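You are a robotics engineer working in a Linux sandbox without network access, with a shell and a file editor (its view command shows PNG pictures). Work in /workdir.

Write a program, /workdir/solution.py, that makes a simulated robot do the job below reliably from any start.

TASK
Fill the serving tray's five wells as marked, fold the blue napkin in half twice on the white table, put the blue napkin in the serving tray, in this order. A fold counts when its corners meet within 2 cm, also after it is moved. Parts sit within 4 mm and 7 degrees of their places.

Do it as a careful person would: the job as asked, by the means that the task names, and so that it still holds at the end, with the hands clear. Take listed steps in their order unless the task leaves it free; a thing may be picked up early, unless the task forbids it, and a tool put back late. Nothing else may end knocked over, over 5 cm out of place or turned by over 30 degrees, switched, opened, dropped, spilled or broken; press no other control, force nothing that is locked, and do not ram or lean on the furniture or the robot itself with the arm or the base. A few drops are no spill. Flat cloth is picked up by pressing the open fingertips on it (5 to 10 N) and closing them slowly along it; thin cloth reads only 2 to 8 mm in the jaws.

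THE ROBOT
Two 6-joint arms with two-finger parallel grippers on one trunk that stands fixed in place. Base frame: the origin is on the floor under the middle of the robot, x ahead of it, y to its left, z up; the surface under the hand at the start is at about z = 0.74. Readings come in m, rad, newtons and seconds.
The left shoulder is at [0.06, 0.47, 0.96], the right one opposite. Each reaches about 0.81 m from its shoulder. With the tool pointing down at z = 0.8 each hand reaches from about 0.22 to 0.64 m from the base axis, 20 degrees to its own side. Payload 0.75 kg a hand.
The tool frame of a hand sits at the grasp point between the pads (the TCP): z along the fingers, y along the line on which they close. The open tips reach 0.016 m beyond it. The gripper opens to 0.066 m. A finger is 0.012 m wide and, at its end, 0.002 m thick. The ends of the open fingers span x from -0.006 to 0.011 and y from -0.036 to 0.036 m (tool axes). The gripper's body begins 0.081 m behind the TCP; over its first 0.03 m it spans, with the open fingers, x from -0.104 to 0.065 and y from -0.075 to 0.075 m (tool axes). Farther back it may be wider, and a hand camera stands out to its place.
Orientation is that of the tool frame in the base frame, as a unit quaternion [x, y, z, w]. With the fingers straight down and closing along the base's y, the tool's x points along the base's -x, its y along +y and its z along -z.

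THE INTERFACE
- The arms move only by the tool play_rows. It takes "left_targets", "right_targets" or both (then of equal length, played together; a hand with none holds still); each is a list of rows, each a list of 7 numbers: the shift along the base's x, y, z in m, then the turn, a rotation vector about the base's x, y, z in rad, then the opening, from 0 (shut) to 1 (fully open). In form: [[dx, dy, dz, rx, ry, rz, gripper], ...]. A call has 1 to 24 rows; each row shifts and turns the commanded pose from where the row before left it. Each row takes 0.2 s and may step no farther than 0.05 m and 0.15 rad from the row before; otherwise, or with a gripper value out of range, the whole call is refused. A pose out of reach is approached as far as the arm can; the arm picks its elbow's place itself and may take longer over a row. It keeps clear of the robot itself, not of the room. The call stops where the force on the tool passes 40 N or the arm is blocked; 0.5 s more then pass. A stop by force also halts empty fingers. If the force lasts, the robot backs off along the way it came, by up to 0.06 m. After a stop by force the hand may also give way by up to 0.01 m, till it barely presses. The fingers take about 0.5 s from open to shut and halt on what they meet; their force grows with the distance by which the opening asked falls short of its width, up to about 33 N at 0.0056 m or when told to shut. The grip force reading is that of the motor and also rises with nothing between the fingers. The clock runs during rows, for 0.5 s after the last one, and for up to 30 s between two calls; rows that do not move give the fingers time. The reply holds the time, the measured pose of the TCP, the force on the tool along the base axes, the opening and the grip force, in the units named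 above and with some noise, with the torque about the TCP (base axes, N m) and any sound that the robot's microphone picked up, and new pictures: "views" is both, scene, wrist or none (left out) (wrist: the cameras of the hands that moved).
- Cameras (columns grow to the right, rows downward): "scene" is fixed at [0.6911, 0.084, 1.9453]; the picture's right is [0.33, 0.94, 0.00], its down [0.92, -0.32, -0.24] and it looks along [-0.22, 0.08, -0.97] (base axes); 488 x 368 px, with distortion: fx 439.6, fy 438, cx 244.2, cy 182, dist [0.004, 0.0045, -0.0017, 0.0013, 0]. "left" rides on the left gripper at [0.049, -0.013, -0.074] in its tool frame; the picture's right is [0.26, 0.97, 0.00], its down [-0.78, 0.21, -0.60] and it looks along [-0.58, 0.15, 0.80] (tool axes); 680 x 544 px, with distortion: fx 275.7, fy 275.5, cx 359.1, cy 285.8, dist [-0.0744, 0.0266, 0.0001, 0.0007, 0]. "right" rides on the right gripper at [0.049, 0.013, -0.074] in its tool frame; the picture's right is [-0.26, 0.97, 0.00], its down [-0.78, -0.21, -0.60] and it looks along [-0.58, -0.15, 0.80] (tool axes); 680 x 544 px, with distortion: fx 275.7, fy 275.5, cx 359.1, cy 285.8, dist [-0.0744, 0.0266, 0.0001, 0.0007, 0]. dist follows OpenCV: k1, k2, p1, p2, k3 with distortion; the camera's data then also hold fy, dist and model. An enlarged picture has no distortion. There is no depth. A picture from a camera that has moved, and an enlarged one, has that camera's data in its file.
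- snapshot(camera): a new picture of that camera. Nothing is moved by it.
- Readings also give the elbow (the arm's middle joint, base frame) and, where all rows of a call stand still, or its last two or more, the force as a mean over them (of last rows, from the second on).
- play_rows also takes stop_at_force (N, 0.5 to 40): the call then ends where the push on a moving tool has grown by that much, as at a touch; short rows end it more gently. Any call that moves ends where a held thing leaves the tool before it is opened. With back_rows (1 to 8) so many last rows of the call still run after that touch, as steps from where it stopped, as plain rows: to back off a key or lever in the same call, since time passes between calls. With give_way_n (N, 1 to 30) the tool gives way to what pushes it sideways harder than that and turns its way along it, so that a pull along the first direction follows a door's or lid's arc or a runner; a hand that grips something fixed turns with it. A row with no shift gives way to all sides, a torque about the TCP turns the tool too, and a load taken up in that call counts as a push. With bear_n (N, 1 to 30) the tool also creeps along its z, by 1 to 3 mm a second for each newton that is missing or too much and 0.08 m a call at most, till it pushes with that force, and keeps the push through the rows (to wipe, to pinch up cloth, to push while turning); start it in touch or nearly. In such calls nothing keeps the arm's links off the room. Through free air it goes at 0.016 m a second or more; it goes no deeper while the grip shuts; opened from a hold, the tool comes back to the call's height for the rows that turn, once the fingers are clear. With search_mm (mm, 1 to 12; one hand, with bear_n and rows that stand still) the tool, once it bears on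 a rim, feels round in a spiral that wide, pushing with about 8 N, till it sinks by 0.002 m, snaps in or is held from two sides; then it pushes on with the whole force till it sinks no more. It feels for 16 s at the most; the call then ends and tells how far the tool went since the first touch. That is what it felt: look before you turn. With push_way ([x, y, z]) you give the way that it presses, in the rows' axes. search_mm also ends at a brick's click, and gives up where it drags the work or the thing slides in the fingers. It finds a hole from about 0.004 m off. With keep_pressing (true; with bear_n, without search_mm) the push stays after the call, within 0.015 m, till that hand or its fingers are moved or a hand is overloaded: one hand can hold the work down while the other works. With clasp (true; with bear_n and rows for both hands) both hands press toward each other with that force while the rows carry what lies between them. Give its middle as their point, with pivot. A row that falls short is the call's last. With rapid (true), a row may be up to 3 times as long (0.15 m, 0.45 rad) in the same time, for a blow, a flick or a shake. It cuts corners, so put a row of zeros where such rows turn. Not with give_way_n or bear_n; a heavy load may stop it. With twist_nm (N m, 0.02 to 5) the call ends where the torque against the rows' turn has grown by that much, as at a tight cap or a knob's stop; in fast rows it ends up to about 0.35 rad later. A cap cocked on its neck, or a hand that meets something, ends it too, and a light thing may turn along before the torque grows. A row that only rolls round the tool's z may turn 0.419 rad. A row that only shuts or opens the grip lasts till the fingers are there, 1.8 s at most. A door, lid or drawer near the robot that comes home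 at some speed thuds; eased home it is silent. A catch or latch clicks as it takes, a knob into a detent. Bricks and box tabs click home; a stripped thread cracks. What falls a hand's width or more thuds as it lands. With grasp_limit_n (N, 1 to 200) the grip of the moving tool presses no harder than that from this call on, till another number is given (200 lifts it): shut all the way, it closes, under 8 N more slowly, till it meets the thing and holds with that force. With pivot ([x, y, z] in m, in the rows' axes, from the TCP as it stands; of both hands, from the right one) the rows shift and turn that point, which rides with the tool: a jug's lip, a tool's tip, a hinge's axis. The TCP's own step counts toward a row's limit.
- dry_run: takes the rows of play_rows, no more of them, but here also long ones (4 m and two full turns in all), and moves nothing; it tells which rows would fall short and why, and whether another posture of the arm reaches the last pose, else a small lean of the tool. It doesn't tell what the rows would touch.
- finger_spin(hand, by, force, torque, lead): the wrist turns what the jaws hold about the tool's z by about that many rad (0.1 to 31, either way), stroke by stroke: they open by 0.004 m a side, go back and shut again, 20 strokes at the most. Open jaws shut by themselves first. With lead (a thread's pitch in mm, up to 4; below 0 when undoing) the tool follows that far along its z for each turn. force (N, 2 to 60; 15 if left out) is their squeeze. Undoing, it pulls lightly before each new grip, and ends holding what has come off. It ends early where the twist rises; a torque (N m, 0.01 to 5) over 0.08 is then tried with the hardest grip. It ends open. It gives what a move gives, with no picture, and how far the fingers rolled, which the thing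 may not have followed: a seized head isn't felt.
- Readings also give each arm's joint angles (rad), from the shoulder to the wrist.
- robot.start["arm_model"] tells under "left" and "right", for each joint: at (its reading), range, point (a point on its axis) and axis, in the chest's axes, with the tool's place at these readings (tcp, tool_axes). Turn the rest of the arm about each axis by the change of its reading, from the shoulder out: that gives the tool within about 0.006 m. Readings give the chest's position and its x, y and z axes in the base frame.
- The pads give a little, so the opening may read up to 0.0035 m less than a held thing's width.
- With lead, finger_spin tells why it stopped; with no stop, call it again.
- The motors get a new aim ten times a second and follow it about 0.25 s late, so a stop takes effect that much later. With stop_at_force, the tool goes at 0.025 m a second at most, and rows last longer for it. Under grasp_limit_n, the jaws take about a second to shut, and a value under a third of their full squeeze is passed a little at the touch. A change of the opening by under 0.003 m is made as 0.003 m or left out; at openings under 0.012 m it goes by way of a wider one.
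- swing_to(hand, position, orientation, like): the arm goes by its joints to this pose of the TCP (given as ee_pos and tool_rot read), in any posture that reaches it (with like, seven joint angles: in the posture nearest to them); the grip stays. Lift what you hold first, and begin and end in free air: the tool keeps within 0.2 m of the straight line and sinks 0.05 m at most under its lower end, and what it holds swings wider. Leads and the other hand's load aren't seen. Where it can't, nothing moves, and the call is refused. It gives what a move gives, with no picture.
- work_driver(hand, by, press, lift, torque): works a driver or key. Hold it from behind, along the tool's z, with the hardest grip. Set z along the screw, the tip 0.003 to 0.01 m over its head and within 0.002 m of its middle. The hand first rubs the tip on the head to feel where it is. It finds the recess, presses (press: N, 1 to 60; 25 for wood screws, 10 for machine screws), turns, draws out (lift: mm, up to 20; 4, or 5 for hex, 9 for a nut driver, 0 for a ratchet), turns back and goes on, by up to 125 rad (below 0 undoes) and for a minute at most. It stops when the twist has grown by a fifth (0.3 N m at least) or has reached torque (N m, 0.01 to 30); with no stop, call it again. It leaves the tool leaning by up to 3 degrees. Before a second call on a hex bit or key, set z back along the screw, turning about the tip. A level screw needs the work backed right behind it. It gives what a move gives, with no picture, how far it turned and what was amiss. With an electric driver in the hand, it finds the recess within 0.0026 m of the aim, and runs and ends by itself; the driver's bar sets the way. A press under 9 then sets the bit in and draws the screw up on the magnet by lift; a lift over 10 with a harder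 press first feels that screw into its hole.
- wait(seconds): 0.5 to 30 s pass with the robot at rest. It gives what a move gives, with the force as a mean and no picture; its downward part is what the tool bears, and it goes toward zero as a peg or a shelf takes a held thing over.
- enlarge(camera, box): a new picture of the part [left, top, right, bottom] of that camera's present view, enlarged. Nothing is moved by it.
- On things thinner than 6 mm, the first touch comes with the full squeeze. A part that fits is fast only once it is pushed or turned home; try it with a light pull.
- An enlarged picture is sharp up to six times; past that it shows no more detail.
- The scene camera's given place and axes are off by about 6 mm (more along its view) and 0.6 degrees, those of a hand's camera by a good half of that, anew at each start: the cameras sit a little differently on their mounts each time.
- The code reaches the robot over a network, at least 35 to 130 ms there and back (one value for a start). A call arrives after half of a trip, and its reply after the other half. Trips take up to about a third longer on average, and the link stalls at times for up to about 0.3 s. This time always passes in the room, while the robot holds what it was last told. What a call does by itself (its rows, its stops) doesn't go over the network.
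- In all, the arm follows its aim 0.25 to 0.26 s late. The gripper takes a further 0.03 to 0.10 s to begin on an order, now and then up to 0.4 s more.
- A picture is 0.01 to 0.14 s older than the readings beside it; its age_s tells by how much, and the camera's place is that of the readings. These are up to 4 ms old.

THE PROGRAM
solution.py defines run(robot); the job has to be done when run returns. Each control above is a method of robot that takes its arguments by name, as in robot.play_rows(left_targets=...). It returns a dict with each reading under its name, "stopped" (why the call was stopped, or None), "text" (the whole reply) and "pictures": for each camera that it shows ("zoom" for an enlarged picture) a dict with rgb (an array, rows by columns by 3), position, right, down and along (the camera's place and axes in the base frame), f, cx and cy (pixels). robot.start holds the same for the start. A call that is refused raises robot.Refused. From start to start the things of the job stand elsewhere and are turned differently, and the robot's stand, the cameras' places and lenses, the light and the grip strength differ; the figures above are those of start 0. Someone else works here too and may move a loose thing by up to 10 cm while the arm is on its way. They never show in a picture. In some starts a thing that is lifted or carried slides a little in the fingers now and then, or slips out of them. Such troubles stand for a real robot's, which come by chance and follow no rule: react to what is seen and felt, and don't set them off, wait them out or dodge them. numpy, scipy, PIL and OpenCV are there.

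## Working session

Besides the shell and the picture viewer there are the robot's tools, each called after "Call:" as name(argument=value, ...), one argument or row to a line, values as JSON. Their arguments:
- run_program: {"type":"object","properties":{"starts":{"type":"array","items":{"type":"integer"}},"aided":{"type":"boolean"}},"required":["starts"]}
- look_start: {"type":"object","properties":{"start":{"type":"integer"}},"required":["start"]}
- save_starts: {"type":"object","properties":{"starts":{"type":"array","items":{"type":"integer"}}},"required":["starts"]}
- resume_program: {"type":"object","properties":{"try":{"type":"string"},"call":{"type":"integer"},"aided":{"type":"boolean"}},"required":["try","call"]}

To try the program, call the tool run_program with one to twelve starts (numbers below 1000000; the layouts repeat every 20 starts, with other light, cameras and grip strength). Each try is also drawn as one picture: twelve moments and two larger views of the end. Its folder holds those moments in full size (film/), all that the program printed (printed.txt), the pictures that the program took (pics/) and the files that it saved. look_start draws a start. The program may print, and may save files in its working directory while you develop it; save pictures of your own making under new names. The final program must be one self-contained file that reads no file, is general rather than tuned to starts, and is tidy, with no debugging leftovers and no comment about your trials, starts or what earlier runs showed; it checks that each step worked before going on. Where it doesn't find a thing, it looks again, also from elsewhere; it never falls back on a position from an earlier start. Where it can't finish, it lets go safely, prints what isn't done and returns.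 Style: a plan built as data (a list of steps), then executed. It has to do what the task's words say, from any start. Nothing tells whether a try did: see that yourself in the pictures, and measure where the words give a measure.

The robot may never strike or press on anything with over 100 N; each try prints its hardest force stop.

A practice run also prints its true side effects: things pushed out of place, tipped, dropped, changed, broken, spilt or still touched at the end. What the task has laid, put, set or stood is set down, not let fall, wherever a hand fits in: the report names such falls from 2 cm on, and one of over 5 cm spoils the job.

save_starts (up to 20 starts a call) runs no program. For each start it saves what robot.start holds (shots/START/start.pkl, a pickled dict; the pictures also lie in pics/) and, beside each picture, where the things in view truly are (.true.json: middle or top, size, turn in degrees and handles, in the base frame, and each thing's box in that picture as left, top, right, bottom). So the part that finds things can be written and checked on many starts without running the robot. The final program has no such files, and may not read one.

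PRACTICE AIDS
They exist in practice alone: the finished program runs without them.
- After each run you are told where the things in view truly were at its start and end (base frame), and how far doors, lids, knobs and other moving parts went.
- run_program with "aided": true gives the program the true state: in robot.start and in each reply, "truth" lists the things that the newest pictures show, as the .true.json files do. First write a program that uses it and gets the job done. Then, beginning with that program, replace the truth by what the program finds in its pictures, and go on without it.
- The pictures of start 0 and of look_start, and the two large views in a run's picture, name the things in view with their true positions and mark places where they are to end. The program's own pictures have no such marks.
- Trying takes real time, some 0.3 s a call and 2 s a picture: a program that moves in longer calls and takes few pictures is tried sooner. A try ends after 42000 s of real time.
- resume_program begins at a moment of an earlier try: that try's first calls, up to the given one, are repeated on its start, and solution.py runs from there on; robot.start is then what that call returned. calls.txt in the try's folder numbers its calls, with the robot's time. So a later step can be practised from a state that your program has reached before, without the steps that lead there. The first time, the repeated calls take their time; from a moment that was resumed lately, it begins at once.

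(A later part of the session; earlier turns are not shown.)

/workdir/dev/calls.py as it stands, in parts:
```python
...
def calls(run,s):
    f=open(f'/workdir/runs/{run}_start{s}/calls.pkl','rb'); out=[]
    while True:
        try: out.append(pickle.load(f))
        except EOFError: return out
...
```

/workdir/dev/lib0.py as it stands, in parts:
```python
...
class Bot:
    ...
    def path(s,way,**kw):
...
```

```bash
cd /workdir && cat dev/t28.py dev/t27.py dev/pic.py dev/pic2.py dev/sum.py dev/calls.py dev/build.sh dev/util.py; cat dev/layouts.txt | head -40; ls runs | tail -15; du -sh runs
```

```text
import sys,re,glob,numpy as np; sys.path.insert(0,'dev'); np.set_printoptions(precision=1,suppress=True,linewidth=200)
from calls import calls
WX=dict(glass=-112.46,dip=-43.16,butter=20.12,salt=73.41,pepper=121.35); H=dict(glass=40,dip=23,butter=21,salt=27.5,pepper=27.5)
run=sys.argv[1]
for d in sorted(glob.glob(f'runs/{run}_start*')):
    s=d.split('start')[-1]; C=calls(run,s); call=0; line=''; last=None
    if len(sys.argv)>2 and s not in sys.argv[2].split(','): continue
    for l in open(d+'/log.txt'):
        m=re.match(r'\[(\d+)\]',l)
        if m: call=int(m.group(1))
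        if l.startswith('PART'): print(line) if line else None; name=[k for k in WX if k in l][0]; line=f'{s} {name[:4]}'
        m=re.search(r'lean (\S+) (\S+)',l)
        if m: line+=f' L{float(m.group(1))*(float(m.group(2)) or 1):.0f}'
        m=re.search(r'foot .*?\[(.*?)\]',l)
        if m:
            est=np.array(m.group(1).split(),float); T={}
            for t in C[call-1][2].get('truth') or []: T.setdefault(t['name'],t)
            t=[v for k,v in T.items() if name in k]; tr=T.get('serving tray')
            if t and tr and est[2]<9:
                a=np.radians(tr['yaw']); w=np.array(tr['centre'][:2])*1e3+np.array([[np.cos(a),-np.sin(a)],[np.sin(a),np.cos(a)]])@[WX[name],128.3]
                o=np.array(t[0]['centre'])*1e3-[*w,772+H[name]]; line+=f' |{est[0]:.0f},{est[1]:.0f}~{o[0]:.0f},{o[1]:.0f},{o[2]:.0f}'+(f" T{t[0]['tilt']}" if t[0]['tilt']>1 else '')
    print(line[:260])
import sys,pickle,numpy as np; np.set_printoptions(precision=1,suppress=True,linewidth=200)
run,s,name,lo,hi=sys.argv[1:6]
f=open(f'runs/{run}_start{s}/calls.pkl','rb'); i=0
while True:
    try: n,k,r=pickle.load(f)
    except EOFError: break
    i+=1
    if not int(lo)<=i<=int(hi) or 'left_ee_pos' not in r: continue
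    T={}
    for t in r.get('truth') or []: T.setdefault(t['name'],t)
    t=[v for k,v in T.items() if name in k]; tr=T.get('serving tray')
    o=''
    if t and tr:
        a=np.radians(tr['yaw']); d=np.array(t[0]['centre'])-tr['centre']; o=f"in tray {1e3*np.array([d[0]*np.cos(a)+d[1]*np.sin(a),-d[0]*np.sin(a)+d[1]*np.cos(a),t[0]['centre'][2]-0.74])} tilt {t[0]['tilt']} rel {1e3*(np.array(t[0]['centre'])-r['left_ee_pos'])}"
    print(i,n,round(r['t'],1),'w',round(1e3*r['left_width'],1),'F',r['left_contact_force'],o)
"""usage: pic.py COLS WIDTH run:starts:kind:indices ...   e.g. 007:3,4:zoom:-1"""
import sys, glob, os, cv2; sys.path.insert(0,'/workdir/dev')
from tile import tile
if os.path.exists('/workdir/dev/t.png'): os.remove('/workdir/dev/t.png')
ims=[]
for a in sys.argv[3:]:
    run,starts,kinds,idx=a.split(':')
    for s in starts.split(','):
      for kind in kinds.split(','):
        d=glob.glob(f'/workdir/runs/{run}_start{s}*')
        d=[x for x in d if x.endswith(f'start{s}')] or d
        fs=sorted(glob.glob(d[0]+f'/pics/*_{kind}.png'))
        for i in (range(len(fs)) if idx=='all' else map(int,idx.split(','))):
            if not -len(fs)<=i<len(fs): continue
            im=cv2.imread(fs[i]); im=cv2.LUT(im,((__import__('numpy').arange(256)/255)**0.8*255).astype('uint8')); cv2.putText(im,f's{s} {os.path.basename(fs[i])[:-4]}',(4,24),0,0.8*im.shape[1]/680,(0,255,255),2,cv2.LINE_AA); ims.append(im)
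tile(ims,'/workdir/dev/t.png',int(sys.argv[1]),int(sys.argv[2]))
"""usage: pic2.py COLS WIDTH run:start:kind:call,call ... (pictures by call number, nearest at or after)"""
import sys, glob, os, cv2, numpy as np; sys.path.insert(0,'/workdir/dev')
from tile import tile
ims=[]
for a in sys.argv[3:]:
    run,starts,kind,idx=a.split(':')
    for s in starts.split(','):
        fs=sorted(glob.glob(f'/workdir/runs/{run}_start{s}/pics/*_{kind}.png'))
        for i in map(int,idx.split(',')):
            f=[x for x in fs if int(os.path.basename(x)[:3])>=i][0]
            im=cv2.LUT(cv2.imread(f),((np.arange(256)/255)**0.8*255).astype('uint8')); cv2.putText(im,f's{s} {os.path.basename(f)[:-4]}',(4,24),0,0.8*im.shape[1]/680,(0,255,255),2,cv2.LINE_AA); ims.append(im)
tile(ims,'/workdir/dev/t.png',int(sys.argv[1]),int(sys.argv[2]))
import sys,re,glob
run=sys.argv[1]; pat=sys.argv[2] if len(sys.argv)>2 else '.'; 
for d in sorted(glob.glob(f'/workdir/runs/{run}_start*'),key=lambda x:int(x.split('start')[-1])):
    s=d.split('start')[-1]
    if len(sys.argv)>3 and s not in sys.argv[3].split(','): continue
    print('==',s)
    for l in open(d+'/log.txt'):
        if re.search(pat,l):
            m=re.match(r'\s*NAPKIN (.*?) (\[\[.*\]\]) (\S+) (\S+) d03.*d13 (.*)',l)
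            if m:
                c=eval(m.group(2)); print('  ',m.group(1).ljust(8),' '.join('%d,%d,%d'%(p[0],p[1],p[2]-740) for p in c),'| d',*m.group(5).split()[:2])
            else: print('  ',l.strip()[:230])
import sys,pickle,numpy as np
def calls(run,s):
    f=open(f'/workdir/runs/{run}_start{s}/calls.pkl','rb'); out=[]
    while True:
        try: out.append(pickle.load(f))
        except EOFError: return out
def napkin(r):
    for t in r.get('truth') or []:
        if t['name']=='blue napkin': return np.array(t['own_corners'])*1e3
if __name__=='__main__':
    run=sys.argv[1]; lo,hi=map(int,sys.argv[3].split(':'))
    for s in sys.argv[2].split(','):
        c=calls(run,s); print('==',s)
        for i,(n,k,r) in list(enumerate(c,1))[lo:hi or None]:
            p=napkin(r)
            if p is not None and 'left_ee_pos' in r: print(i,(1e3*np.array(r['left_ee_pos'])-[0,0,740]).round().astype(int),round(r['left_width']*1e3,1),' '.join('%d,%d,%d'%tuple(q-[0,0,740]) for q in p))
#!/bin/bash
cd /workdir; cat src/[a-y]_*.py src/z_dev.py "$@" > solution.py; python3 -m py_compile solution.py
import json, pickle, numpy as np, cv2
np.set_printoptions(precision=4,suppress=True,linewidth=200)
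def loadpic(path):
    path=path[:-4] if path.endswith('.png') else path
    p=json.load(open(path+'.json'))
    for k in ('position','right','down','along','dist'):
        if k in p: p[k]=np.array(p[k],float)
    p['rgb']=cv2.imread(path+'.png')[:,:,::-1].copy()
    return p
def start(s): return pickle.load(open(f'/workdir/shots/{s}/start.pkl','rb'))
def truth(s):
    T={}
    for t in json.load(open(f'/workdir/shots/{s}/pics/000_scene.true.json'))['things']: T.setdefault(t['name'],t)
    return T
def proj(p,X):
    X=np.asarray(X,float); d=X-p['position']
    z=d@p['along']; x=d@p['right']/z; y=d@p['down']/z
    if 'dist' in p:
        k1,k2,p1,p2,k3=p['dist']; r=x*x+y*y; g=1+r*(k1+r*(k2+r*k3))
        x,y=x*g+2*p1*x*y+p2*(r+2*x*x), y*g+p1*(r+2*y*y)+2*p2*x*y
    return np.stack([p['f']*x+p['cx'],p.get('fy',p['f'])*y+p['cy']],-1)
def ortho(p,c,yaw,z,xr,yr,res):
    a=np.radians(yaw); u=np.arange(xr[0],xr[1],res); v=np.arange(yr[1],yr[0],-res)
    U,V=np.meshgrid(u,v)
    X=np.stack([c[0]+U*np.cos(a)-V*np.sin(a),c[1]+U*np.sin(a)+V*np.cos(a),U*0+z],-1)
    m=proj(p,X).astype(np.float32)
    return cv2.remap(p['rgb'],m[...,0],m[...,1],cv2.INTER_CUBIC)
def scatter(x,y,c=None,title='',w=320,h=300):
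    im=np.full((h,w,3),255,np.uint8);x=np.array(x);y=np.array(y)
    fx=lambda v:int(30+(v-x.min())/(np.ptp(x)+1e-12)*(w-40));fy=lambda v:int(h-25-(v-y.min())/(np.ptp(y)+1e-12)*(h-50))
    cv2.line(im,(fx(0),0),(fx(0),h),(200,200,200));cv2.line(im,(0,fy(0)),(w,fy(0)),(200,200,200))
    pal=[(255,0,0),(0,0,255),(0,160,0),(200,0,200),(0,160,200),(100,100,100),(0,0,0)]
    for i in range(len(x)): cv2.circle(im,(fx(x[i]),fy(y[i])),2,pal[int(c[i])%7] if c is not None else pal[0],-1)
    cv2.putText(im,f'{title} y[{y.min():.3g},{y.max():.3g}]',(2,12),0,0.42,(0,0,0));cv2.putText(im,f'x[{x.min():.3g},{x.max():.3g}]',(2,h-5),0,0.42,(0,0,0))
    return im
== 0 [0.342, 0.2883, 0.9901] [0.3507, 0.0002, 0.9515] [0.6911 0.084  1.9453] [-0.0001, -0.0001, 0.9601]
   serving tray [0.568, 0.34, 0.756] [0.3, 0.33, 0.032] 86.0
   juice glass [0.585, 0.424, 0.786] [0.056, 0.055, 0.08] 86.0
   green dip pot [0.676, 0.372, 0.769] [0.05, 0.049, 0.046] 86.0
   yellow butter pot [0.668, 0.272, 0.767] [0.043, 0.042, 0.042] 86.0
   white salt shaker [0.571, 0.245, 0.773] [0.027, 0.027, 0.055] 86.0
   black pepper shaker [0.578, 0.329, 0.773] [0.027, 0.027, 0.055] 86.0
   blue napkin [[0.261, 0.169], [0.259, -0.194], [0.62, -0.203], [0.622, 0.161]]
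   white table [0.52, 0.13, 0.74] [0.9, 0.61] -90.0
   serving tray [0.61, 0.337, 0.746] [0.282, 0.23] 86.0
== 1 [0.3359, 0.3741, 1.0646] [0.3499, 0.0191, 0.9498] [ 0.3015 -0.1402  1.9244] [0.0001, 0.0001, 0.9601]
   serving tray [0.503, 0.396, 0.756] [0.3, 0.33, 0.032] -98.0
   juice glass [0.481, 0.313, 0.786] [0.056, 0.055, 0.08] -98.0
   green dip pot [0.393, 0.371, 0.769] [0.05, 0.049, 0.046] -98.0
   yellow butter pot [0.407, 0.47, 0.767] [0.043, 0.042, 0.042] -98.0
   white salt shaker [0.506, 0.492, 0.773] [0.027, 0.027, 0.055] -98.0
   black pepper shaker [0.494, 0.407, 0.773] [0.027, 0.027, 0.055] -98.0
   blue napkin [[0.329, 0.131], [0.28, -0.227], [0.633, -0.286], [0.685, 0.074]]
   white table [0.52, 0.13, 0.74] [0.9, 0.61] -90.0
   serving tray [0.462, 0.402, 0.746] [0.282, 0.23] -98.0
== 2 [0.3782, 0.4308, 1.0434] [0.286, 0.0175, 0.9517] [0.5134 0.2635 1.963 ] [0.0001, 0.0001, 0.9598]
   serving tray [0.565, 0.343, 0.756] [0.3, 0.33, 0.032] -88.0
   juice glass [0.557, 0.258, 0.786] [0.056, 0.055, 0.08] -88.0
   green dip pot [0.461, 0.3, 0.769] [0.05, 0.049, 0.046] -88.0
   yellow butter pot [0.458, 0.4, 0.767] [0.043, 0.042, 0.042] -88.0
   white salt shaker [0.552, 0.438, 0.773] [0.027, 0.027, 0.055] -88.0
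   black pepper shaker [0.554, 0.353, 0.773] [0.027, 0.027, 0.055] -88.0
   blue napkin [[0.27, 0.125], [0.247, -0.237], [0.606, -0.266], [0.628, 0.096]]
   white table [0.52, 0.13, 0.74] [0.9, 0.61] -90.0
   serving tray [0.523, 0.342, 0.746] [0.282, 0.23] -88.0
== 3 [0.3305, 0.3938, 1.0613] [0.3504, 0.0209, 0.9506] [0.6681 0.3598 1.9353] [-0.0002, 0.0001, 0.96]
   serving tray [0.558, 0.372, 0.756] [0.3, 0.33, 0.032] -77.0
   juice glass [0.567, 0.287, 0.786] [0.056, 0.055, 0.08] -77.0
   green dip pot [0.464, 0.31, 0.769] [0.05, 0.049, 0.046] -77.0
   yellow butter pot [0.442, 0.408, 0.767] [0.043, 0.042, 0.042] -77.0
   white salt shaker [0.527, 0.463, 0.773] [0.027, 0.027, 0.055] -77.0
   black pepper shaker [0.546, 0.38, 0.773] [0.027, 0.027, 0.055] -77.0
   blue napkin [[0.311, 0.169], [0.309, -0.194], [0.67, -0.203], [0.672, 0.161]]
   white table [0.57, 0.13, 0.74] [0.9, 0.61] -90.0
   serving tray [0.517, 0.363, 0.746] [0.282, 0.23] -77.0
026_start2
026_start3
026_start5
027_start20
027_start21
027_start22
027_start23
027_start24
027_start25
027_start27
027_start30
027_start33
027_start34
027_start38
027_start39
4.4G	runs
```

```bash
cd /workdir && python3 dev/t28.py 027 | cut -c1-230; sed -n 1,60p runs/027_start21/log.txt | cut -c1-200
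```

```text
20 butt L22 |-0,-0~2,1,7 |-5,3~1,2,-6 T3 |-2,0~1,-0,-13 T2
20 dip L16 |-0,-0~1,1,7 |0,1~1,2,-8 |0,1~1,2,-14
20 salt L0 |-2,1~-1,-0,10 T3 |-0,0~1,-0,8 T3 |2,-0~3,-1,-4 T3 |2,-1~3,-1,-10 T3
20 pepp L8 |-1,-8~2,-6,0 T12 |-2,-7~2,-2,-0 T4 |-1,1~2,1,12 T5 |-0,-0~2,-1,12 T5 |0,-1~2,-1,2 T5 |1,-1~3,-1,-4 T5
20 glas L0 |5,6~2,2,-3 T8 |-1,-4~2,2,-3 T8 |-6,-12~-0,-1,-1 T3 |1,1~2,3,-4 T11 |7,14~3,7,-8 T18 L0
21 butt L8 |0,0~-0,1,6 |-1,-0~-1,-0,-8 |-1,-0~-1,-0,-14
21 dip L-8 L-8 L-8 L-8
22 butt L33 |-0,1~-1,2,1 |-1,2~-1,3,0 |0,-0~0,1,3 |3,-0~2,-0,-1 |-1,-0~-2,1,8 |1,2~0,2,5 |1,0~1,1,4 |-1,1~-1,1,2 |1,-0~1,1,-6 |1,0~1,1,-13
22 dip L22 |-1,-0~-1,-1,4 |-1,1~-1,0,4 |3,1~3,0,5 |-2,0~-2,-1,2 |-1,1~-1,0,-8 |0,0~0,-1,-14
22 salt L-38 L-33 L-33 L-33
23 butt L22
24 butt L0 |-0,0~1,1,5 |-0,-1~0,0,-9 |-1,-0~0,0,-14
24 dip L0 |1,-1~2,-0,6 |-1,-0~-1,-0,2 |-1,-0~0,-0,0 |0,-1~1,-0,0 |-2,-0~-2,-0,-10 |-2,-0~-2,1,-14
24 salt L0 |0,-1~-1,0,8 |-2,2~-3,2,-0 |0,-0~-1,0,4 |-0,0~-1,1,-8 |-0,0~-2,1,-14
24 pepp L16 |-0,-0~-4,-2,10 T10 |-1,-1~-5,-2,-0 T10 |1,-2~-3,-3,-0 T10
25 butt L0 |-0,0~-0,0,6 |-0,0~-1,0,-9 |-0,0~-0,0,-14
25 dip Lnan |-1,0~-1,-0,6 |-0,0~0,-0,-8 |0,-0~0,-0,-14
25 salt L0 |-0,0~-1,-3,12 |0,2~0,-2,-4 |0,2~0,-2,-12
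25 pepp L8 |-0,1~-2,-5,12 T8 |-0,1~-2,-5,-0 T8 |5,15~-1,-3,-0 T13
27 butt L0 |-1,0~-0,-1,5 |0,-0~1,-1,3 |-0,-1~-0,-1,-8 |-0,-1~-0,-1,-14
27 dip L0 |1,0~2,0,7 |-0,-1~1,-1,-7 |-0,-1~1,-1,-14
27 salt L0 |-0,1~0,1,6 |-0,-1~-1,0,-8 |-1,-0~-1,0,-14
27 pepp L16
30 butt L8 |-1,1~2,-1,11 T11 |-0,-1~3,-2,11 T12 |-1,1~2,-1,7 T12 |0,2~3,1,9 T11 |0,-0~3,-2,7 T12 |-2,1~2,-0,-2 T11 |-1,1~2,-1,-2 T10
33 butt L0 |-1,-0~-2,1,5 |-2,0~-3,1,-8 |-0,0~-2,1,-13
33 dip L-28 |0,0~-1,-1,8 |-0,1~-1,0,-8 |0,1~-1,0,-14
33 salt L16 |-2,-0~-7,-2,4 T8 |2,1~-3,-1,8 T7 |-12,-6~-7,-1,2 T8 |-1,-1~-1,0,8 T3 |2,-1~1,1,0 T4 |2,0~2,1,-0 T4 L16 |-10,1~-11,-6,-12 T40 |-4,-12~-11,-8,-12 T52 |-5,-6~-10,-9,-12 T53 |5,-7~-13,-11,-14 T72 |-1,-7~-16,-10,-14 T76
34 butt L0 |-0,-0~-0,-0,6 |2,1~1,1,-7 T5 |1,0~3,2,-10 T15
38 butt L0 |1,-0~1,2,6 |1,0~-0,2,3 |-1,1~-2,3,1 |-1,-1~-2,1,1 |-1,0~-1,2,-5 |1,1~-1,-0,-8 T8
39 butt L16 |-2,0~-1,0,6 |-2,0~-2,0,2 |2,-1~2,0,3 |-1,0~-1,0,1 |1,-1~1,-1,-7 |1,-1~1,-1,-14
39 dip L16 |-0,-0~-1,0,6 |-0,-0~-1,1,-7 |-0,-0~-1,1,-14
39 salt L0 |0,-1~0,-0,14 T10 |-0,2~-1,3,12 T11 |-2,-1~-2,-0,8 T10 |1,-0~0,1,10 T11 |2,8~-1,2,2 T11 |0,0~-1,-0,8 |0,0~-1,-0,-6 |0,0~-1,-0,-12
39 pepp L0 |1,-1~2,-2,4 |-0,-1~1,-2,0 |-2,1~-1,0,-0 |1,-1~2,-2,-0 |1,0~2,-1,-8 |1,0~2,-1,-14
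39 glas L0 |-8,-8~-3,-2,-1 T11 |3,-0~-3,-3,-1 T10 |0,-3~2,1,-3 T19 |-10,-1~-13,-2,3 T6 |0,0~-2,-0,0 T7 |-1,-3~3,3,-4 T15 |-3,0~-3,2,4 T6 |-0,-1~-1,1,2 T5 |-0,-1~-1,1,2 T5 |-2,1~-3,2,0 T6 |1,-2~1,2,-4 T8 |-2,-2~-2,1,5 T6 |-3,0~-2,3
[1] t=3.9 (13) | l [ 243.6  556.7 1007.3] e[ 3.6 -3.3  7.3] F[ 2. -1. -3.] w66.0 | r [ 242.8 -501.  1012.2] e[ 2.8 -1.  12.2] F[5. 0. 2.] w66.0 
    tray fit 387 0.91 [ 3.1  2.7 10.5  0.   0.   0. ]
    seated? butter pot 0.01 [ 0.  -3.2]
    seated? dip pot 0.07 [-8.   6.5]
    seated? salt shaker 0.24 [ 2.5 -6.2]
    seated? pepper shaker 0.26 [ 2.7 -4.7]
    seated? juice glass 0.17 [-3.2 -5.2]
    spotted butter pot 0.74 [413.8 469.9 788. ]
    spotted dip pot 0.77 [399.7 370.7 792. ]
    spotted salt shaker 0.85 [513.  491.5 799.5]
    spotted pepper shaker 0.84 [501.  406.9 799.5]
    spotted juice glass 0.7 [487.  312.7 826. ]
[4] t=11.6 (48) | l [515.8 425.6 909.2] e[ 1.5 -0.1  4.2] F[-10.   0.  -1.] w66.0 
    bearings left 320 0.98 1.0 [  5.5   0.3   1.  -16.1   2.8  36.3] [0. 0. 0.]
[5] t=14.8 (63) | l [503.4 366.  908.2] e[-1.1 -0.5  3.3] F[-6.  1. -0.] w66.0 
    bearings left 293 0.96 0.3 [ 0.3 -0.1  0.4  0.3 -0.7 -0.6] [ 0.  -0.  -0.1]
    shakers [(np.float64(0.15753858417240063), 0), (np.float64(0.38812518815198865), 1)]
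PART butter pot
    grips butter pot 3.24 lean 8.0 1.0 [ -49.  -103.9] room 18 7
[6] t=22.3 (98) | l [415.6 467.2 829.6] e[ 0.6 -0.5  6. ] F[ 2. -0.  3.] w66.0 
    bearings left 227 0.95 1.3 [ 0.2  0.4 -1.3 -1.3  1.3 -3.7] [ 0.   0.1 -0.4]
    sighted butter pot 0.76 [-1.   1.2] [ 1.7 -1.3 45.5]
[7] t=23.4 (103) | l [413.4 470.  809.7] e[-0.5  1.1  0. ] F[0. 1. 3.] w66.0 
    bearings left 216 0.94 0.9 [ 0.1  0.3 -0.9 -0.9 -0.1 -0.7] [ 0.   0.1 -0.1]
    sighted butter pot 0.75 [0.  0.2] [-0.5  1.2 26.9]
[8] t=24.8 (108) | l [415.9 468.4 783.6] e[ 2.  -0.5  1. ] F[3. 1. 4.] w66.0 
[9] t=26.0 (116) | l [415.7 468.2 782.8] e[ 1.8 -0.7  0.2] F[2. 0. 4.] w40.4 
    bearings left 81 0.94 0.8 [-0.2 -0.1 -0.3  0.8  2.5 -0.9] [-0.1 -0.  -0.1]
    sighted butter pot 0.7 [0.5 0.3] [ 1.  -1.2  0.5]
[10] t=29.5 (135) | l [634.4 355.4 831.4] e[2.4 0.6 4.2] F[ 3. -0.  3.] w40.4 
    bearings left 142 0.92 1.0 [ 1.2 -1.2  0.7  1.2  0.5  2.6] [ 0.2 -0.3  0.3]
    foot butter pot [ 3.4 -1.  23.1] match 0.43 0.47 [  -0.3   -0.6   -3.2 -121.9   68.5    0.3]
[11] t=30.7 (142) | l [632.5 354.8 819.2] e[ 0.8 -0.3 -0.9] F[18. -4. -3.] w40.4 
    bearings left 151 0.92 0.7 [ 0.7 -0.7  0.2  0.7  0.7  1.4] [ 0.2 -0.2  0.2]
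    foot butter pot [ 1.  -0.7 10. ] match 0.49 0.55 [ -0.3  -0.6  -2.  -34.5  19.9   0.2]
[12] t=31.8 (149) | l [632.  355.3 816.2] e[0.4 0.  0.1] F[18. -4. -4.] w40.4 
    bearings left 150 0.91 0.3 [-0.   0.  -0.3  0.1  0.6  0.2] [-0. -0.  0.]
    foot butter pot [0.3 0.5 6.6] match 0.49 0.54 [ -0.3  -0.6  -1.7 -20.2  11.8   0. ]
[13] t=33.5 (160) | l [630.4 355.3 802.1] e[-1.2 -0.   1. ] F[-13.   4.   3.] w40.4 
    bearings left 152 0.92 0.3 [ 0.1 -0.2  0.1 -0.3  0.7 -0.1] [ 0.  -0.1 -0. ]
    foot butter pot [-1.3 -0.1 -6.7] match 0.56 0.61 [ -0.3  -0.6  -1.7 -20.1  11.6   0.1]
[14] t=34.9 (170) | l [630.8 355.  796.3] e[-0.7 -0.4  2.7] F[-9.  3.  4.] w40.4 
    bearings left 150 0.9 0.7 [ 0.2  0.1  0.2 -1.3  0.3 -2.2] [ 0.1  0.  -0.3]
    foot butter pot [ -0.9  -0.2 -12.8] match 0.59 0.63 [ -0.3  -0.6  -1.7 -23.1  13.2   0.2]
[15] t=36.6 (179) | l [629.9 355.3 796.5] e[-1.6 -0.2  2.8] F[-7.  2. -1.] w51.3 
[16] t=38.0 (184) | l [631.2 353.8 840.7] e[-0.3 -1.7  2. ] F[-0.  1. -4.] w51.3 
    bearings left 193 0.93 0.4 [ 0.   0.2  0.2 -0.5  0.1  1.3] [0.  0.1 0.2]
    seated? butter pot 0.76 [-0.8 -0.8]
PART dip pot
    grips dip pot 2.82 lean 8.0 -1.0 [-55.8 -47.1] room 21 10
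[17] t=43.6 (202) | l [404.3 366.9 833.3] e[ 3.8 -2.2  4.9] F[ 2. -1.  4.] w64.4 
    bearings left 73 0.92 1.1 [-0.5 -0.8  0.2 -2.2  0.5  2.5] [-0.2 -0.3  0.3]
    sighted dip pot 0.82 [-0.7  0. ] [ 3.9 -3.1 46. ]
[18] t=44.7 (208) | l [399.9 369.2 815.6] e[-0.2 -0.2  1.3] F[2. 0. 4.] w64.4 
    bearings left 46 1.0 0.6 [-0.  -0.7  0.3 -0.9  0.1 -0.7] [-0.  -0.3 -0.1]
    sighted dip pot 0.74 [ 0.  -0.3] [ 0.  -0.2 28.4]
[19] t=46.4 (213) | l [399.1 370.1 789.2] e[-1.   0.7  2. ] F[ 1. -1.  4.] w64.4 
[20] t=48.0 (223) | l [399.  369.9 789.2] e[-1.1  0.5  1.9] F[-0. -0.  4.] w47.7 
    bearings left 24 1.0 0.5 [-0.  -0.5  0.4 -0.3 -0.2  0. ] [-0.  -0.2 -0. ]
    bearings left 24 1.0 0.3 [-0.1 -1.   0.1 -0.1  0.   0.1] [-0.1 -0.9  0. ]
```

```bash
cd /workdir && grep -n -E "PART|foot|sighted" runs/027_start39/log.txt | cut -c1-150 | sed -n 1,75p; ls runs/027_start39/pics | grep left.png | tr '\n' ' '
```

```text
18:PART butter pot
22:    sighted butter pot 0.86 [ 2.2 -1.2] [-1.8  0.1 44.9]
25:    sighted butter pot 0.77 [ 0.  -0.2] [-1.3  0.1 27.4]
29:    sighted butter pot 0.76 [ 0.3 -0.2] [ 0.4 -0.4  2.4]
32:    foot butter pot [-1.5  3.9 25.3] match 0.42 0.45 [ -0.3   0.1  -0.5 -16.3 -36.7  -0.6]
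35:    foot butter pot [ 0.6 -0.1 12.1] match 0.43 0.45 [ -0.3   0.1  -0.  -32.4 -72.9  -0.4]
38:    foot butter pot [-1.5  0.   7. ] match 0.43 0.46 [-0.3  0.1 -2.  16.2 36.4  0. ]
41:    foot butter pot [-1.8  0.   3. ] match 0.43 0.47 [ 0.   0.  -1.2 12.2 27.4 -0. ]
44:    foot butter pot [ 1.8 -0.6  3.8] match 0.46 0.48 [-0.3  0.1 -1.3  4.   8.9  0. ]
47:    foot butter pot [-1.  0.  2.] match 0.45 0.47 [-0.2  0.1 -1.5 14.8 33.5  0.1]
51:    foot butter pot [ 0.8 -1.1 -6.3] match 0.52 0.54 [ -0.3   0.1  -0.5  -9.6 -21.4  -0.2]
54:    foot butter pot [  0.9  -0.8 -12.6] match 0.59 0.59 [ -0.2   0.1   0.5 -20.6 -45.8  -0.5]
59:PART dip pot
63:    sighted dip pot 0.72 [ 1.7 -0.3] [-3.1 -0.6 43.2]
66:    sighted dip pot 0.64 [-0.3  0. ] [ 2.6 -0.8 33.3]
70:    sighted dip pot 0.53 [0.2 0. ] [-0.1 -0.1  0.4]
73:    foot dip pot [-0.4  0.4 23.7] match 0.62 0.61 [ 0.1 -0.3  1.   3.2  1.1  0. ]
76:    foot dip pot [-0.3 -0.4 11.5] match 0.7 0.69 [  0.   -0.2   1.  -19.2  -6.2  -0. ]
79:    foot dip pot [-0.4 -0.3  6.8] match 0.7 0.7 [ 0.  -0.2  1.  -9.7 -3.1 -0. ]
82:    foot dip pot [-0.2 -0.  -6.6] match 0.72 0.73 [ 0.  -0.2  1.  -9.7 -3.2 -0. ]
85:    foot dip pot [ -0.3  -0.  -13.3] match 0.75 0.75 [ 0.  -0.2  1.  -9.7 -3.2  0. ]
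90:PART salt shaker
94:    sighted salt shaker 0.82 [ 0.8 -1.2] [ 0.3  0.9 53.6]
97:    sighted salt shaker 0.83 [0.2 0. ] [-0.7 -0.4 32.3]
101:    sighted salt shaker 0.81 [ 1.3 -1. ] [0.5 2.1 2.7]
104:    foot salt shaker [-1.8 -5.9 19.7] match 0.22 0.41 [   1.     3.    -7.5 -174.3   56.9   -3.2]
107:    foot salt shaker [-0.3 -1.1 10.2] match 0.33 0.42 [  -1.8   -5.7  -11.  -171.4   55.6   -1.1]
110:    foot salt shaker [ 0.2 -1.   7.2] match 0.35 0.39 [  -1.9   -5.7   -9.3 -132.9   43.4   -0.7]
113:    foot salt shaker [-0.5  1.5  4.2] match 0.32 0.41 [  -1.9   -5.7  -11.  -193.    63.5   -1.6]
116:    foot salt shaker [-1.7 -1.   1.8] match 0.33 0.42 [  -1.9   -5.7  -11.  -196.5   63.8   -0.2]
119:    foot salt shaker [ 1.1 -0.   2.2] match 0.33 0.4 [  -1.7   -5.2  -11.  -190.3   61.6   -1.6]
123:    foot salt shaker [2.3 7.8 1.2] match 0.35 0.6 [ -0.9  -2.8   5.7 189.9 -62.    1.4]
126:    foot salt shaker [-0.3 -0.7 16.8] match 0.66 0.65 [  0.7   2.2  -3.5  94.8 -31.1   0.6]
129:    foot salt shaker [ 0.   0.2 13. ] match 0.71 0.72 [ 0.2  0.6 -1.3 28.4 -9.1  0.2]
132:    foot salt shaker [0.4 0.3 7.9] match 0.74 0.72 [  0.4   1.1  -2.2  75.9 -24.6   0.5]
135:    foot salt shaker [ 0.1  0.4 -6.8] match 0.85 0.82 [  0.8   2.4  -4.  164.6 -53.9   1.7]
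138:    foot salt shaker [  0.    0.5 -13.8] match 0.86 0.84 [  0.8   2.4  -4.  161.3 -53.    1.9]
143:PART pepper shaker
147:    sighted pepper shaker 0.85 [ 1.2 -1.3] [ 0.3 -0.5 53.9]
150:    sighted pepper shaker 0.84 [ 0.3 -0.2] [-1.3 -0.5 33.4]
154:    sighted pepper shaker 0.88 [-0.7  0.7] [0.7 0.1 0.9]
157:    foot pepper shaker [-0.4  1.7 25.9] match 0.32 0.33 [ -3.1  -5.3   0.3 -43.6  24.9  -1. ]
160:    foot pepper shaker [-0.6 -0.  10.8] match 0.29 0.39 [  -1.4   -2.5   -7.  -103.7   60.    -0.4]
163:    foot pepper shaker [ 0.9 -0.8  7.2] match 0.26 0.38 [ -0.9  -1.6  -8.5 -94.9  55.2  -1.3]
166:    foot pepper shaker [-0.2 -0.7  3.7] match 0.26 0.39 [ -0.9  -1.6  -8.7 -94.9  55.2  -1.2]
169:    foot pepper shaker [-1.9  1.2  1.9] match 0.27 0.39 [ -1.1  -1.9  -8.2 -84.   47.7  -0.1]
172:    foot pepper shaker [ 0.8 -1.2  2.4] match 0.25 0.37 [ -1.   -1.7  -6.2  34.8 -20.2   0.6]
176:    foot pepper shaker [ 1.1  0.3 -5.6] match 0.28 0.41 [   1.4    2.5   -9.8 -141.5   81.6   -2.2]
179:    foot pepper shaker [  1.2   0.2 -11.3] match 0.28 0.42 [   1.2    2.    -9.  -164.6   95.2   -2.5]
184:PART juice glass
189:    sighted juice glass 0.55 [ 2.5 -0.3] [-0.7 -0.4 54.9]
192:    sighted juice glass 0.56 [-0.2  0. ] [ 0.2  1.4 34.8]
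196:    sighted juice glass 0.56 [1.2 0. ] [-0.3  0.3  2.2]
199:    foot juice glass [ 0.2  1.1 28.1] match 0.13 0.44 [ 3.5  2.5  5.8 -4.   5.5  0.1]
202:    foot juice glass [12.1 10.  19.5] match 0.19 0.42 [   1.1    0.8    6.5  105.4 -145.7   -0.7]
205:    foot juice glass [-4.3 -1.4  9.6] match 0.15 0.42 [   4.2    3.    -3.  -121.5  167.3    0.1]
208:    foot juice glass [ 1.1 -1.8  9.7] match 0.15 0.46 [ -5.6  -4.2  -1.3  73.3 -99.3   1.3]
211:    foot juice glass [-8.5 -8.1  3.4] match 0.08 0.5 [  -2.    -1.5   -4.5 -117.3  161.7   -2.1]
214:    foot juice glass [ 3.  -0.2  6.7] match 0.29 0.48 [  3.6   2.6   4.5   7.8 -10.7   0. ]
218:    foot juice glass [ 0.2 -3.4  1.2] match 0.04 0.59 [   2.7    2.     0.2 -125.9  168.3   -4.4]
221:    foot juice glass [-9.8 -0.7  7.7] match 0.25 0.6 [ -1.1  -0.8   1.2  23.5 -32.6  -1.1]
224:    foot juice glass [-2.1  1.5  9.4] match 0.6 0.63 [  0.3   0.2  -2.  -78.2 107.8   0.7]
227:    foot juice glass [ 0.9 -0.9  9.1] match 0.57 0.59 [  0.4   0.3  -2.2 -89.9 124.   -0.4]
230:    foot juice glass [0.5 0.5 5.1] match 0.57 0.59 [  0.4   0.3  -2.5 -94.3 129.    0.3]
233:    foot juice glass [-1.4 -3.3 -0.9] match 0.16 0.68 [   2.8    2.1   -2.7 -112.4  153.4   -1.8]
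236:    foot juice glass [-2. -1. 15.] match 0.63 0.65 [  0.7   0.5   1.  -64.6  88.8   0.9]
239:    foot juice glass [-0.9 -1.2 12.7] match 0.65 0.69 [  0.7   0.5   1.  -64.7  88.7  -0.8]
242:    foot juice glass [-2.8  0.1  6.4] match 0.63 0.69 [  0.3   0.2   1.  -23.4  32.2   0.3]
245:    foot juice glass [-0.3 -0.7  4.5] match 0.65 0.73 [  0.1   0.1   1.  -11.6  16.    0.1]
248:    foot juice glass [-0.3 -1.1  3.7] match 0.63 0.7 [ 0.1  0.1  1.  -7.9 10.9 -0. ]
251:    foot juice glass [-2.1  0.7  2.1] match 0.62 0.68 [  0.7   0.5   0.5 -47.1  64.4   0.7]
255:    foot juice glass [ 0.7 -1.9 -1.4] match 0.38 0.73 [  1.4   1.    0.2 -37.2  51.1  -0.5]
258:    foot juice glass [-1.6 -0.7 17.3] match 0.52 0.56 [ -0.8  -0.6   0.7  51.7 -69.7  -0.3]
261:    foot juice glass [-0.3 -2.6 13.9] match 0.58 0.63 [ -0.8  -0.6   0.5  46.6 -65.    0.5]
264:    foot juice glass [-1.8 -1.6  7.3] match 0.64 0.66 [ -0.8  -0.6   0.8  52.8 -73.1  -0.2]
000_left.png 004_left.png 006_left.png 007_left.png 009_left.png 011_left.png 012_left.png 014_left.png 015_left.png 016_left.png 017_left.png 018_left.png 020_left.png 021_left.png 022_left.png 025_left.png 026_left.png 028_left.png 030_left.png 031_left.png 033_left.png 034_left.png 035_left.png 036_left.png 039_left.png 040_left.png 042_left.png 044_left.png 045_left.png 047_left.png 048_left.png 049_left.png 050_left.png 051_left.png 053_left.png 054_left.png 055_left.png 056_left.png 058_left.png 059_left.png 060_left.png 063_left.png 064_left.png 066_left.png 068_left.png 069_left.png 071_left.png 072_left.png 073_left.png 074_left.png 075_left.png 077_left.png 078_left.png 079_left.png 081_left.png 085_left.png 086_left.png 088_left.png 089_left.png 091_left.png 092_left.png 093_left.png 094_left.png 095_left.png 096_left.png 098_left.png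 099_left.png 100_left.png 101_left.png 102_left.png 103_left.png 105_left.png 106_left.png 107_left.png 108_left.png 109_left.png 110_left.png 111_left.png 113_left.png 114_left.png 115_left.png 116_left.png 117_left.png 118_left.png 119_left.png 121_left.png 122_left.png 123_left.png 
```

```bash
cd /workdir && cat > dev/t29.py <<'E'
import sys,cv2,numpy as np
ims=[]
for a in sys.argv[1:]:
    run,s,ns=a.split(':')
    for n in ns.split(','):
        im=cv2.imread(f'runs/{run}_start{s}/pics/{int(n):03d}_left.png')[130:430,170:520]
        im=cv2.LUT(im,((np.arange(256)/255)**0.7*255).astype('uint8')); cv2.putText(im,f's{s} {n}',(4,16),0,0.5,(0,255,255),1,cv2.LINE_AA); ims.append(im)
while len(ims)%4: ims.append(ims[0]*0)
cv2.imwrite('dev/t.png',np.vstack([np.hstack(ims[i:i+4]) for i in range(0,len(ims),4)]))
E
python3 dev/t29.py 027:39:11,12,20,26,28,30,42,44,53,66,68,75,85,86,88,100
```

```text
(no output)
```

View /workdir/dev/t.png

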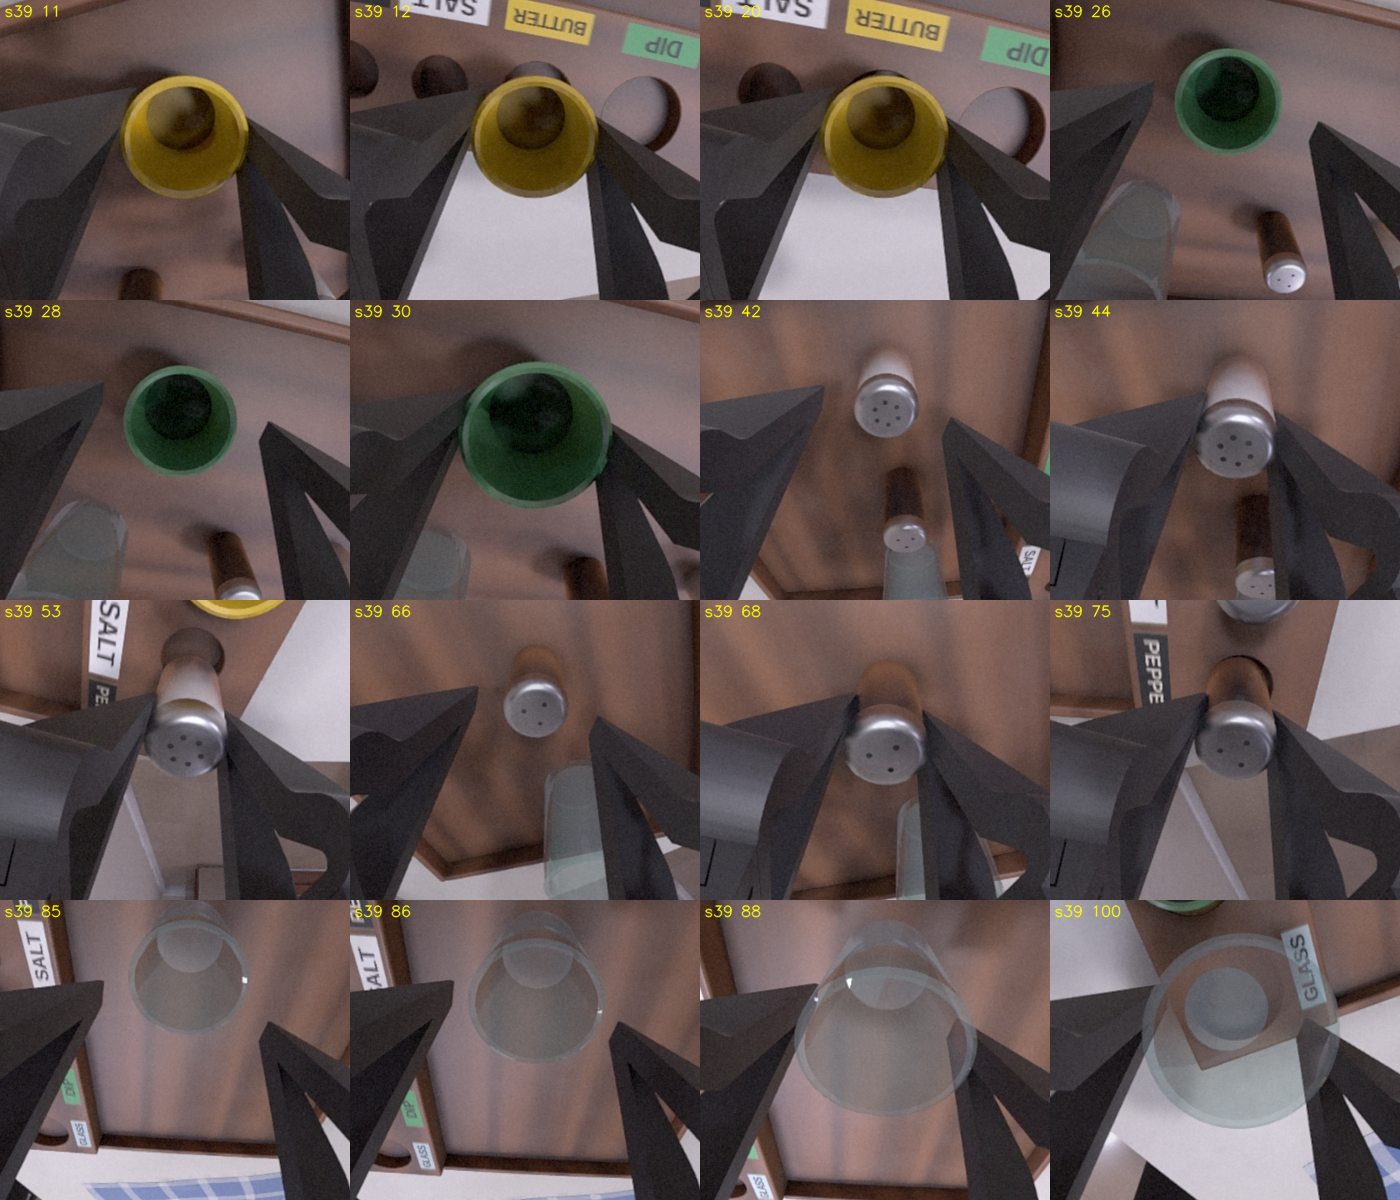

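```bash
cd /workdir && tail -32 runs/027_start23/log.txt | cut -c1-260; echo; tail -8 runs/027_start27/log.txt | cut -c1-300; python3 - <<'E'
import sys; sys.path.insert(0,'dev')
from calls import calls
import numpy as np
np.set_printoptions(precision=2,suppress=True,linewidth=200)
for s,n in ((23,12),(27,4)):
    for name,k,r in calls('027',s)[-n:]:
        if 'left_joint angles' in r: print(s,name,np.array(r['left_joint angles']),len(k.get('left_targets',[])))
E
```

```text
    spotted pepper shaker 0.81 [524.  463.4 799.5]
    spotted juice glass 0.65 [561.7 286.9 826. ]
[4] t=12.3 (64) | l [558.8 403.3 911.8] e[-0.6  1.6  6.8] F[-12.   2.  -1.] w66.0 
    bearings left 334 0.97 2.1 [ -5.5   1.4   1.3 -19.1  36.3  64. ] [0.  0.  0.1]
[5] t=15.3 (73) | l [548.  342.  907.6] e[ 0.3 -1.3  3.1] F[-6.  3. -1.] w66.0 
    bearings left 262 1.0 1.3 [-1.  -0.8  0.3 -6.3 -6.2 -0.7] [-0.1 -0.1 -0. ]
    shakers [(np.float64(0.16050858069122695), 1), (np.float64(0.46309238086633775), 0)]
PART butter pot
    grips butter pot 3.58 lean 22.0 1.0 [  6.1 127.6] room 20 6
[6] t=20.0 (92) | l [441.3 408.7 828.9] e[ 0.9 -0.3  6.2] F[ 1. -0.  3.] w66.0 
    bearings left 188 0.99 1.0 [ 1.7  1.  -0.6  0.8  1.  -0.6] [ 0.4  0.2 -0. ]
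    sighted butter pot 0.83 [-0.8  0.5] [ 3.3  0.5 46.1]
[7] t=21.1 (97) | l [439.3 410.4 809.5] e[0.1 1.1 0.7] F[2. 0. 2.] w66.0 
    bearings left 55 1.0 0.9 [ 0.1  0.4 -0.7 -0.   2.1  0.2] [0.  0.1 0. ]
    sighted butter pot 0.83 [0.  0.3] [-0.4  1.1 27.1]
[8] t=22.5 (102) | l [438.3 408.  783.3] e[-0.9 -1.6  1.5] F[ 1. -0.  3.] w66.0 
[9] t=23.7 (110) | l [438.3 408.3 783. ] e[-0.9 -1.3  1.2] F[2. 0. 4.] w39.6 
    bearings left 34 1.0 0.1 [ 0.  -0.1 -0.  -0.   0.3 -0.2] [-0. -0. -0.]
    sighted butter pot 0.72 [ 0.3 -1. ] [-1.4 -0.3  1.4]
[10] t=28.9 (136) | l [681.1 379.4 832.3] e[-1.3 -1.3  5.1] F[3. 0. 3.] w40.0 
    bearings left 205 0.91 0.7 [ 0.6 -1.1 -0.2  2.1  1.  -1. ] [ 0.1 -0.2 -0.1]
    foot butter pot [ 3.6 -6.7 18.3] match 0.09 0.75 [  -1.     1.1   -5.  -156.3 -140.6   -2. ]
[11] t=30.2 (143) | l [685.9 378.7 848.5] e[ 2.4 -0.8 23.5] F[-29.   5.   6.] w40.0 
    bearings left 50 0.22 2.6 [-3.8 -1.4 -0.3  2.   0.7  7.1] [-1.  -0.4  0.9]
    bearings left 61 0.26 2.8 [-5.5 -2.7 -2.8 -1.8 -2.7  6.5] [-4.3 -2.4  2. ]
    foot butter pot [ 4.4 -1.4 34.1] match 0.58 0.58 [-0.2  0.3 -2.  96.4 86.9  3.3]
[12] t=31.3 (150) | l [685.1 379.8 835.2] e[ 1.7  0.2 14.2] F[-8.  1.  7.] w40.0 left hand out of reach, approached as far as the arm can: row 1 (row 1: joint 2 at its end (1 is at the shoulder); short by 0.01 m and 0.017 rad) 
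[13] t=32.0 (155) | l [688.2 379.1 853.6] e[ 4.8 -0.5 32.7] F[-25.   3.  11.] w40.0 left hand out of reach, approached as far as the arm can: row 1 (row 1: joint 2 at its end (1 is at the shoulder); short by 0.003 m and 0.0 rad) 
    bearings left 212 0.91 2.1 [-3.6  0.6 -0.6  4.7  0.7  0.6] [-0.8  0.1  0. ]
    foot butter pot [ 3.5 -0.1 38.7] match 0.65 0.64 [  0.    0.    1.  -36.8 -33.5  -1.8]
[14] t=33.4 (163) | l [682.8 378.6 838.7] e[-1.7 -0.9 20.7] F[15. -2. -4.] w40.0 left hand out of reach, approached as far as the arm can: row 1 (row 1: joint 2 at its end (1 is at the shoulder); short by 0.017 m and 0.017 rad) stops so far: 1, the hardest at 
TROUBLE an arm was stopped on its way (stopped in row 2 (left hand): the force on the tool passed its limit at 40 N (the readings are from after the stop); the commanded pose is now the measured one)

[39] t=87.5 (424) | l [367.3 251.5 846.8] e[ 0.1 -1.2  1.5] F[-0.  0. -4.] w34.3 
    bearings left 97 0.99 0.3 [-0.1  0.3  0.1  0.6  0.1  0.8] [-0.   0.1  0.1]
    seated? salt shaker 0.83 [-0.8  0.3]
PART pepper shaker
    grips pepper shaker 2.71 lean 16.0 1.0 [157.5 161.3] room 23 12
[40] t=93.4 (450) | l [416.4 320.  882.1] e[ -6.4 -11.8   4.7] F[ 8. -4. -2.] w40.5 left hand out of reach, approached as far as the arm can: row 4 (row 4: joint 6 at its end (1 is at the shoulder); short by 0.013 m and 0.035 rad) 
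[41] t=94.2 (454) | l [418.5 321.2 882. ] e[-22.7 -37.2   4.7] F[ 7. -4. -0.] w40.5 left hand out of reach, approached as far as the arm can: row 1 (row 1: joint 6 at its end (1 is at the shoulder); short by 0.045 m and 0.122 rad) 
TROUBLE a pose is out of the arm's reach
23 play_rows [ 0.13  0.56  0.    1.25  0.02  1.32 -0.78] 11
23 play_rows [ 0.28  0.56  0.    1.26 -0.05  1.27  0.73] 11
23 play_rows [0.14 0.56 0.   1.61 0.03 1.31 0.06] 9
23 play_rows [0.14 0.59 0.   1.62 0.03 1.27 0.06] 2
23 play_rows [0.15 0.64 0.   1.64 0.03 1.21 0.06] 4
23 play_rows [0.15 0.64 0.   1.64 0.03 1.21 0.06] 2
23 play_rows [0.08 0.97 0.   0.8  0.24 1.09 2.23] 22
23 play_rows [0.11 1.17 0.   0.33 0.1  1.45 2.35] 3
23 play_rows [0.11 1.18 0.   0.35 0.09 1.42 2.36] 2
23 play_rows [0.11 1.17 0.   0.32 0.09 1.45 2.36] 1
23 play_rows [0.12 1.17 0.   0.36 0.09 1.42 2.36] 2
27 play_rows [ 0.59  0.4   0.    1.96 -0.03  0.79 -2.75] 2
27 play_rows [ 0.59  0.3   0.    1.92 -0.03  0.93 -2.76] 4
27 play_rows [ 0.39  0.2   0.    1.95 -0.05  0.87 -3.05] 9
27 play_rows [ 0.38  0.2   0.    1.96 -0.05  0.85 -3.06] 5
```

```bash
cd /workdir && grep -n -A14 "PART salt" runs/027_start22/log.txt | cut -c1-200; cat runs/027_start39/pics/044_left.json
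```

```text
121:PART salt shaker
122-    grips salt shaker 3.59 lean 38.0 -1.0 [112.2  60.5] room 17 7
123-[43] t=80.8 (393) | l [532.2 448.5 842.1] e[-0.6 -1.3  5.3] F[-0.  1.  2.] w48.6 
124-    bearings left 93 0.97 0.8 [-1.1  0.2  0.3  0.   0.5 -0. ] [-0.4  0.1  0. ]
125-    sighted salt shaker 0.89 [-1.7  0.2] [ 0.3 -1.  52.5]
126-[44] t=81.9 (398) | l [533.8 448.1 822.1] e[ 2.4 -1.8 -0.6] F[-7.  3.  3.] w48.6 
127-    bearings left 62 0.94 0.4 [-0.7  0.1 -0.   0.   0.2  0.2] [-0.3  0.   0. ]
128-    sighted salt shaker 0.47 [ 0.2 -1.2] [ 2.  -0.5 31.6]
129-[45] t=83.5 (405) | l [528.6 449.  791.2] e[-3.1  0.4  1.6] F[-5.  1.  4.] w48.6 
130-[46] t=84.8 (413) | l [529.9 448.5 791.3] e[-1.8 -0.2  1.7] F[-4.  1.  3.] w25.6 
131-    bearings left 15 0.88 0.2 [ 0.1  0.1  0.1 -0.  -0.3  0.2] [0. 0. 0.]
132-    bearings left 15 0.88 0.1 [ 0.2  0.1  0.1  0.  -0.2  0.4] [0.2 0.1 0.1]
133-[47] t=85.9 (416) | l [529.9 449.2 791.6] e[-1.8  0.5  2. ] F[-5.  1.  4.] w47.6 
134-[48] t=87.0 (420) | l [527.5 450.4 829.8] e[-2.5  1.1 -1.5] F[ 1.  0. -6.] w47.6 
135-[49] t=90.3 (430) | l [ 240.9  559.4 1003.1] e[ 1.2 -1.2  3.4] F[-1. -1. -4.] w47.6 | r [ 240.  -501.3 1001.8] e[ 0.  -1.3  1.8] F[ 0. -2.  4.] w65.9 
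{"position": [0.5277, 0.2345, 0.8653], "right": [-0.9145, 0.4043, -0.0173], "down": [0.3213, 0.7514, 0.5763], "along": [0.246, 0.5214, -0.8171], "f": 275.7, "cx": 359.1, "cy": 285.8, "fy": 275.5, "dist": [-0.0744, 0.0266, 0.0001, 0.0007, 0], "model": "radial", "age_s": 0.029}
```

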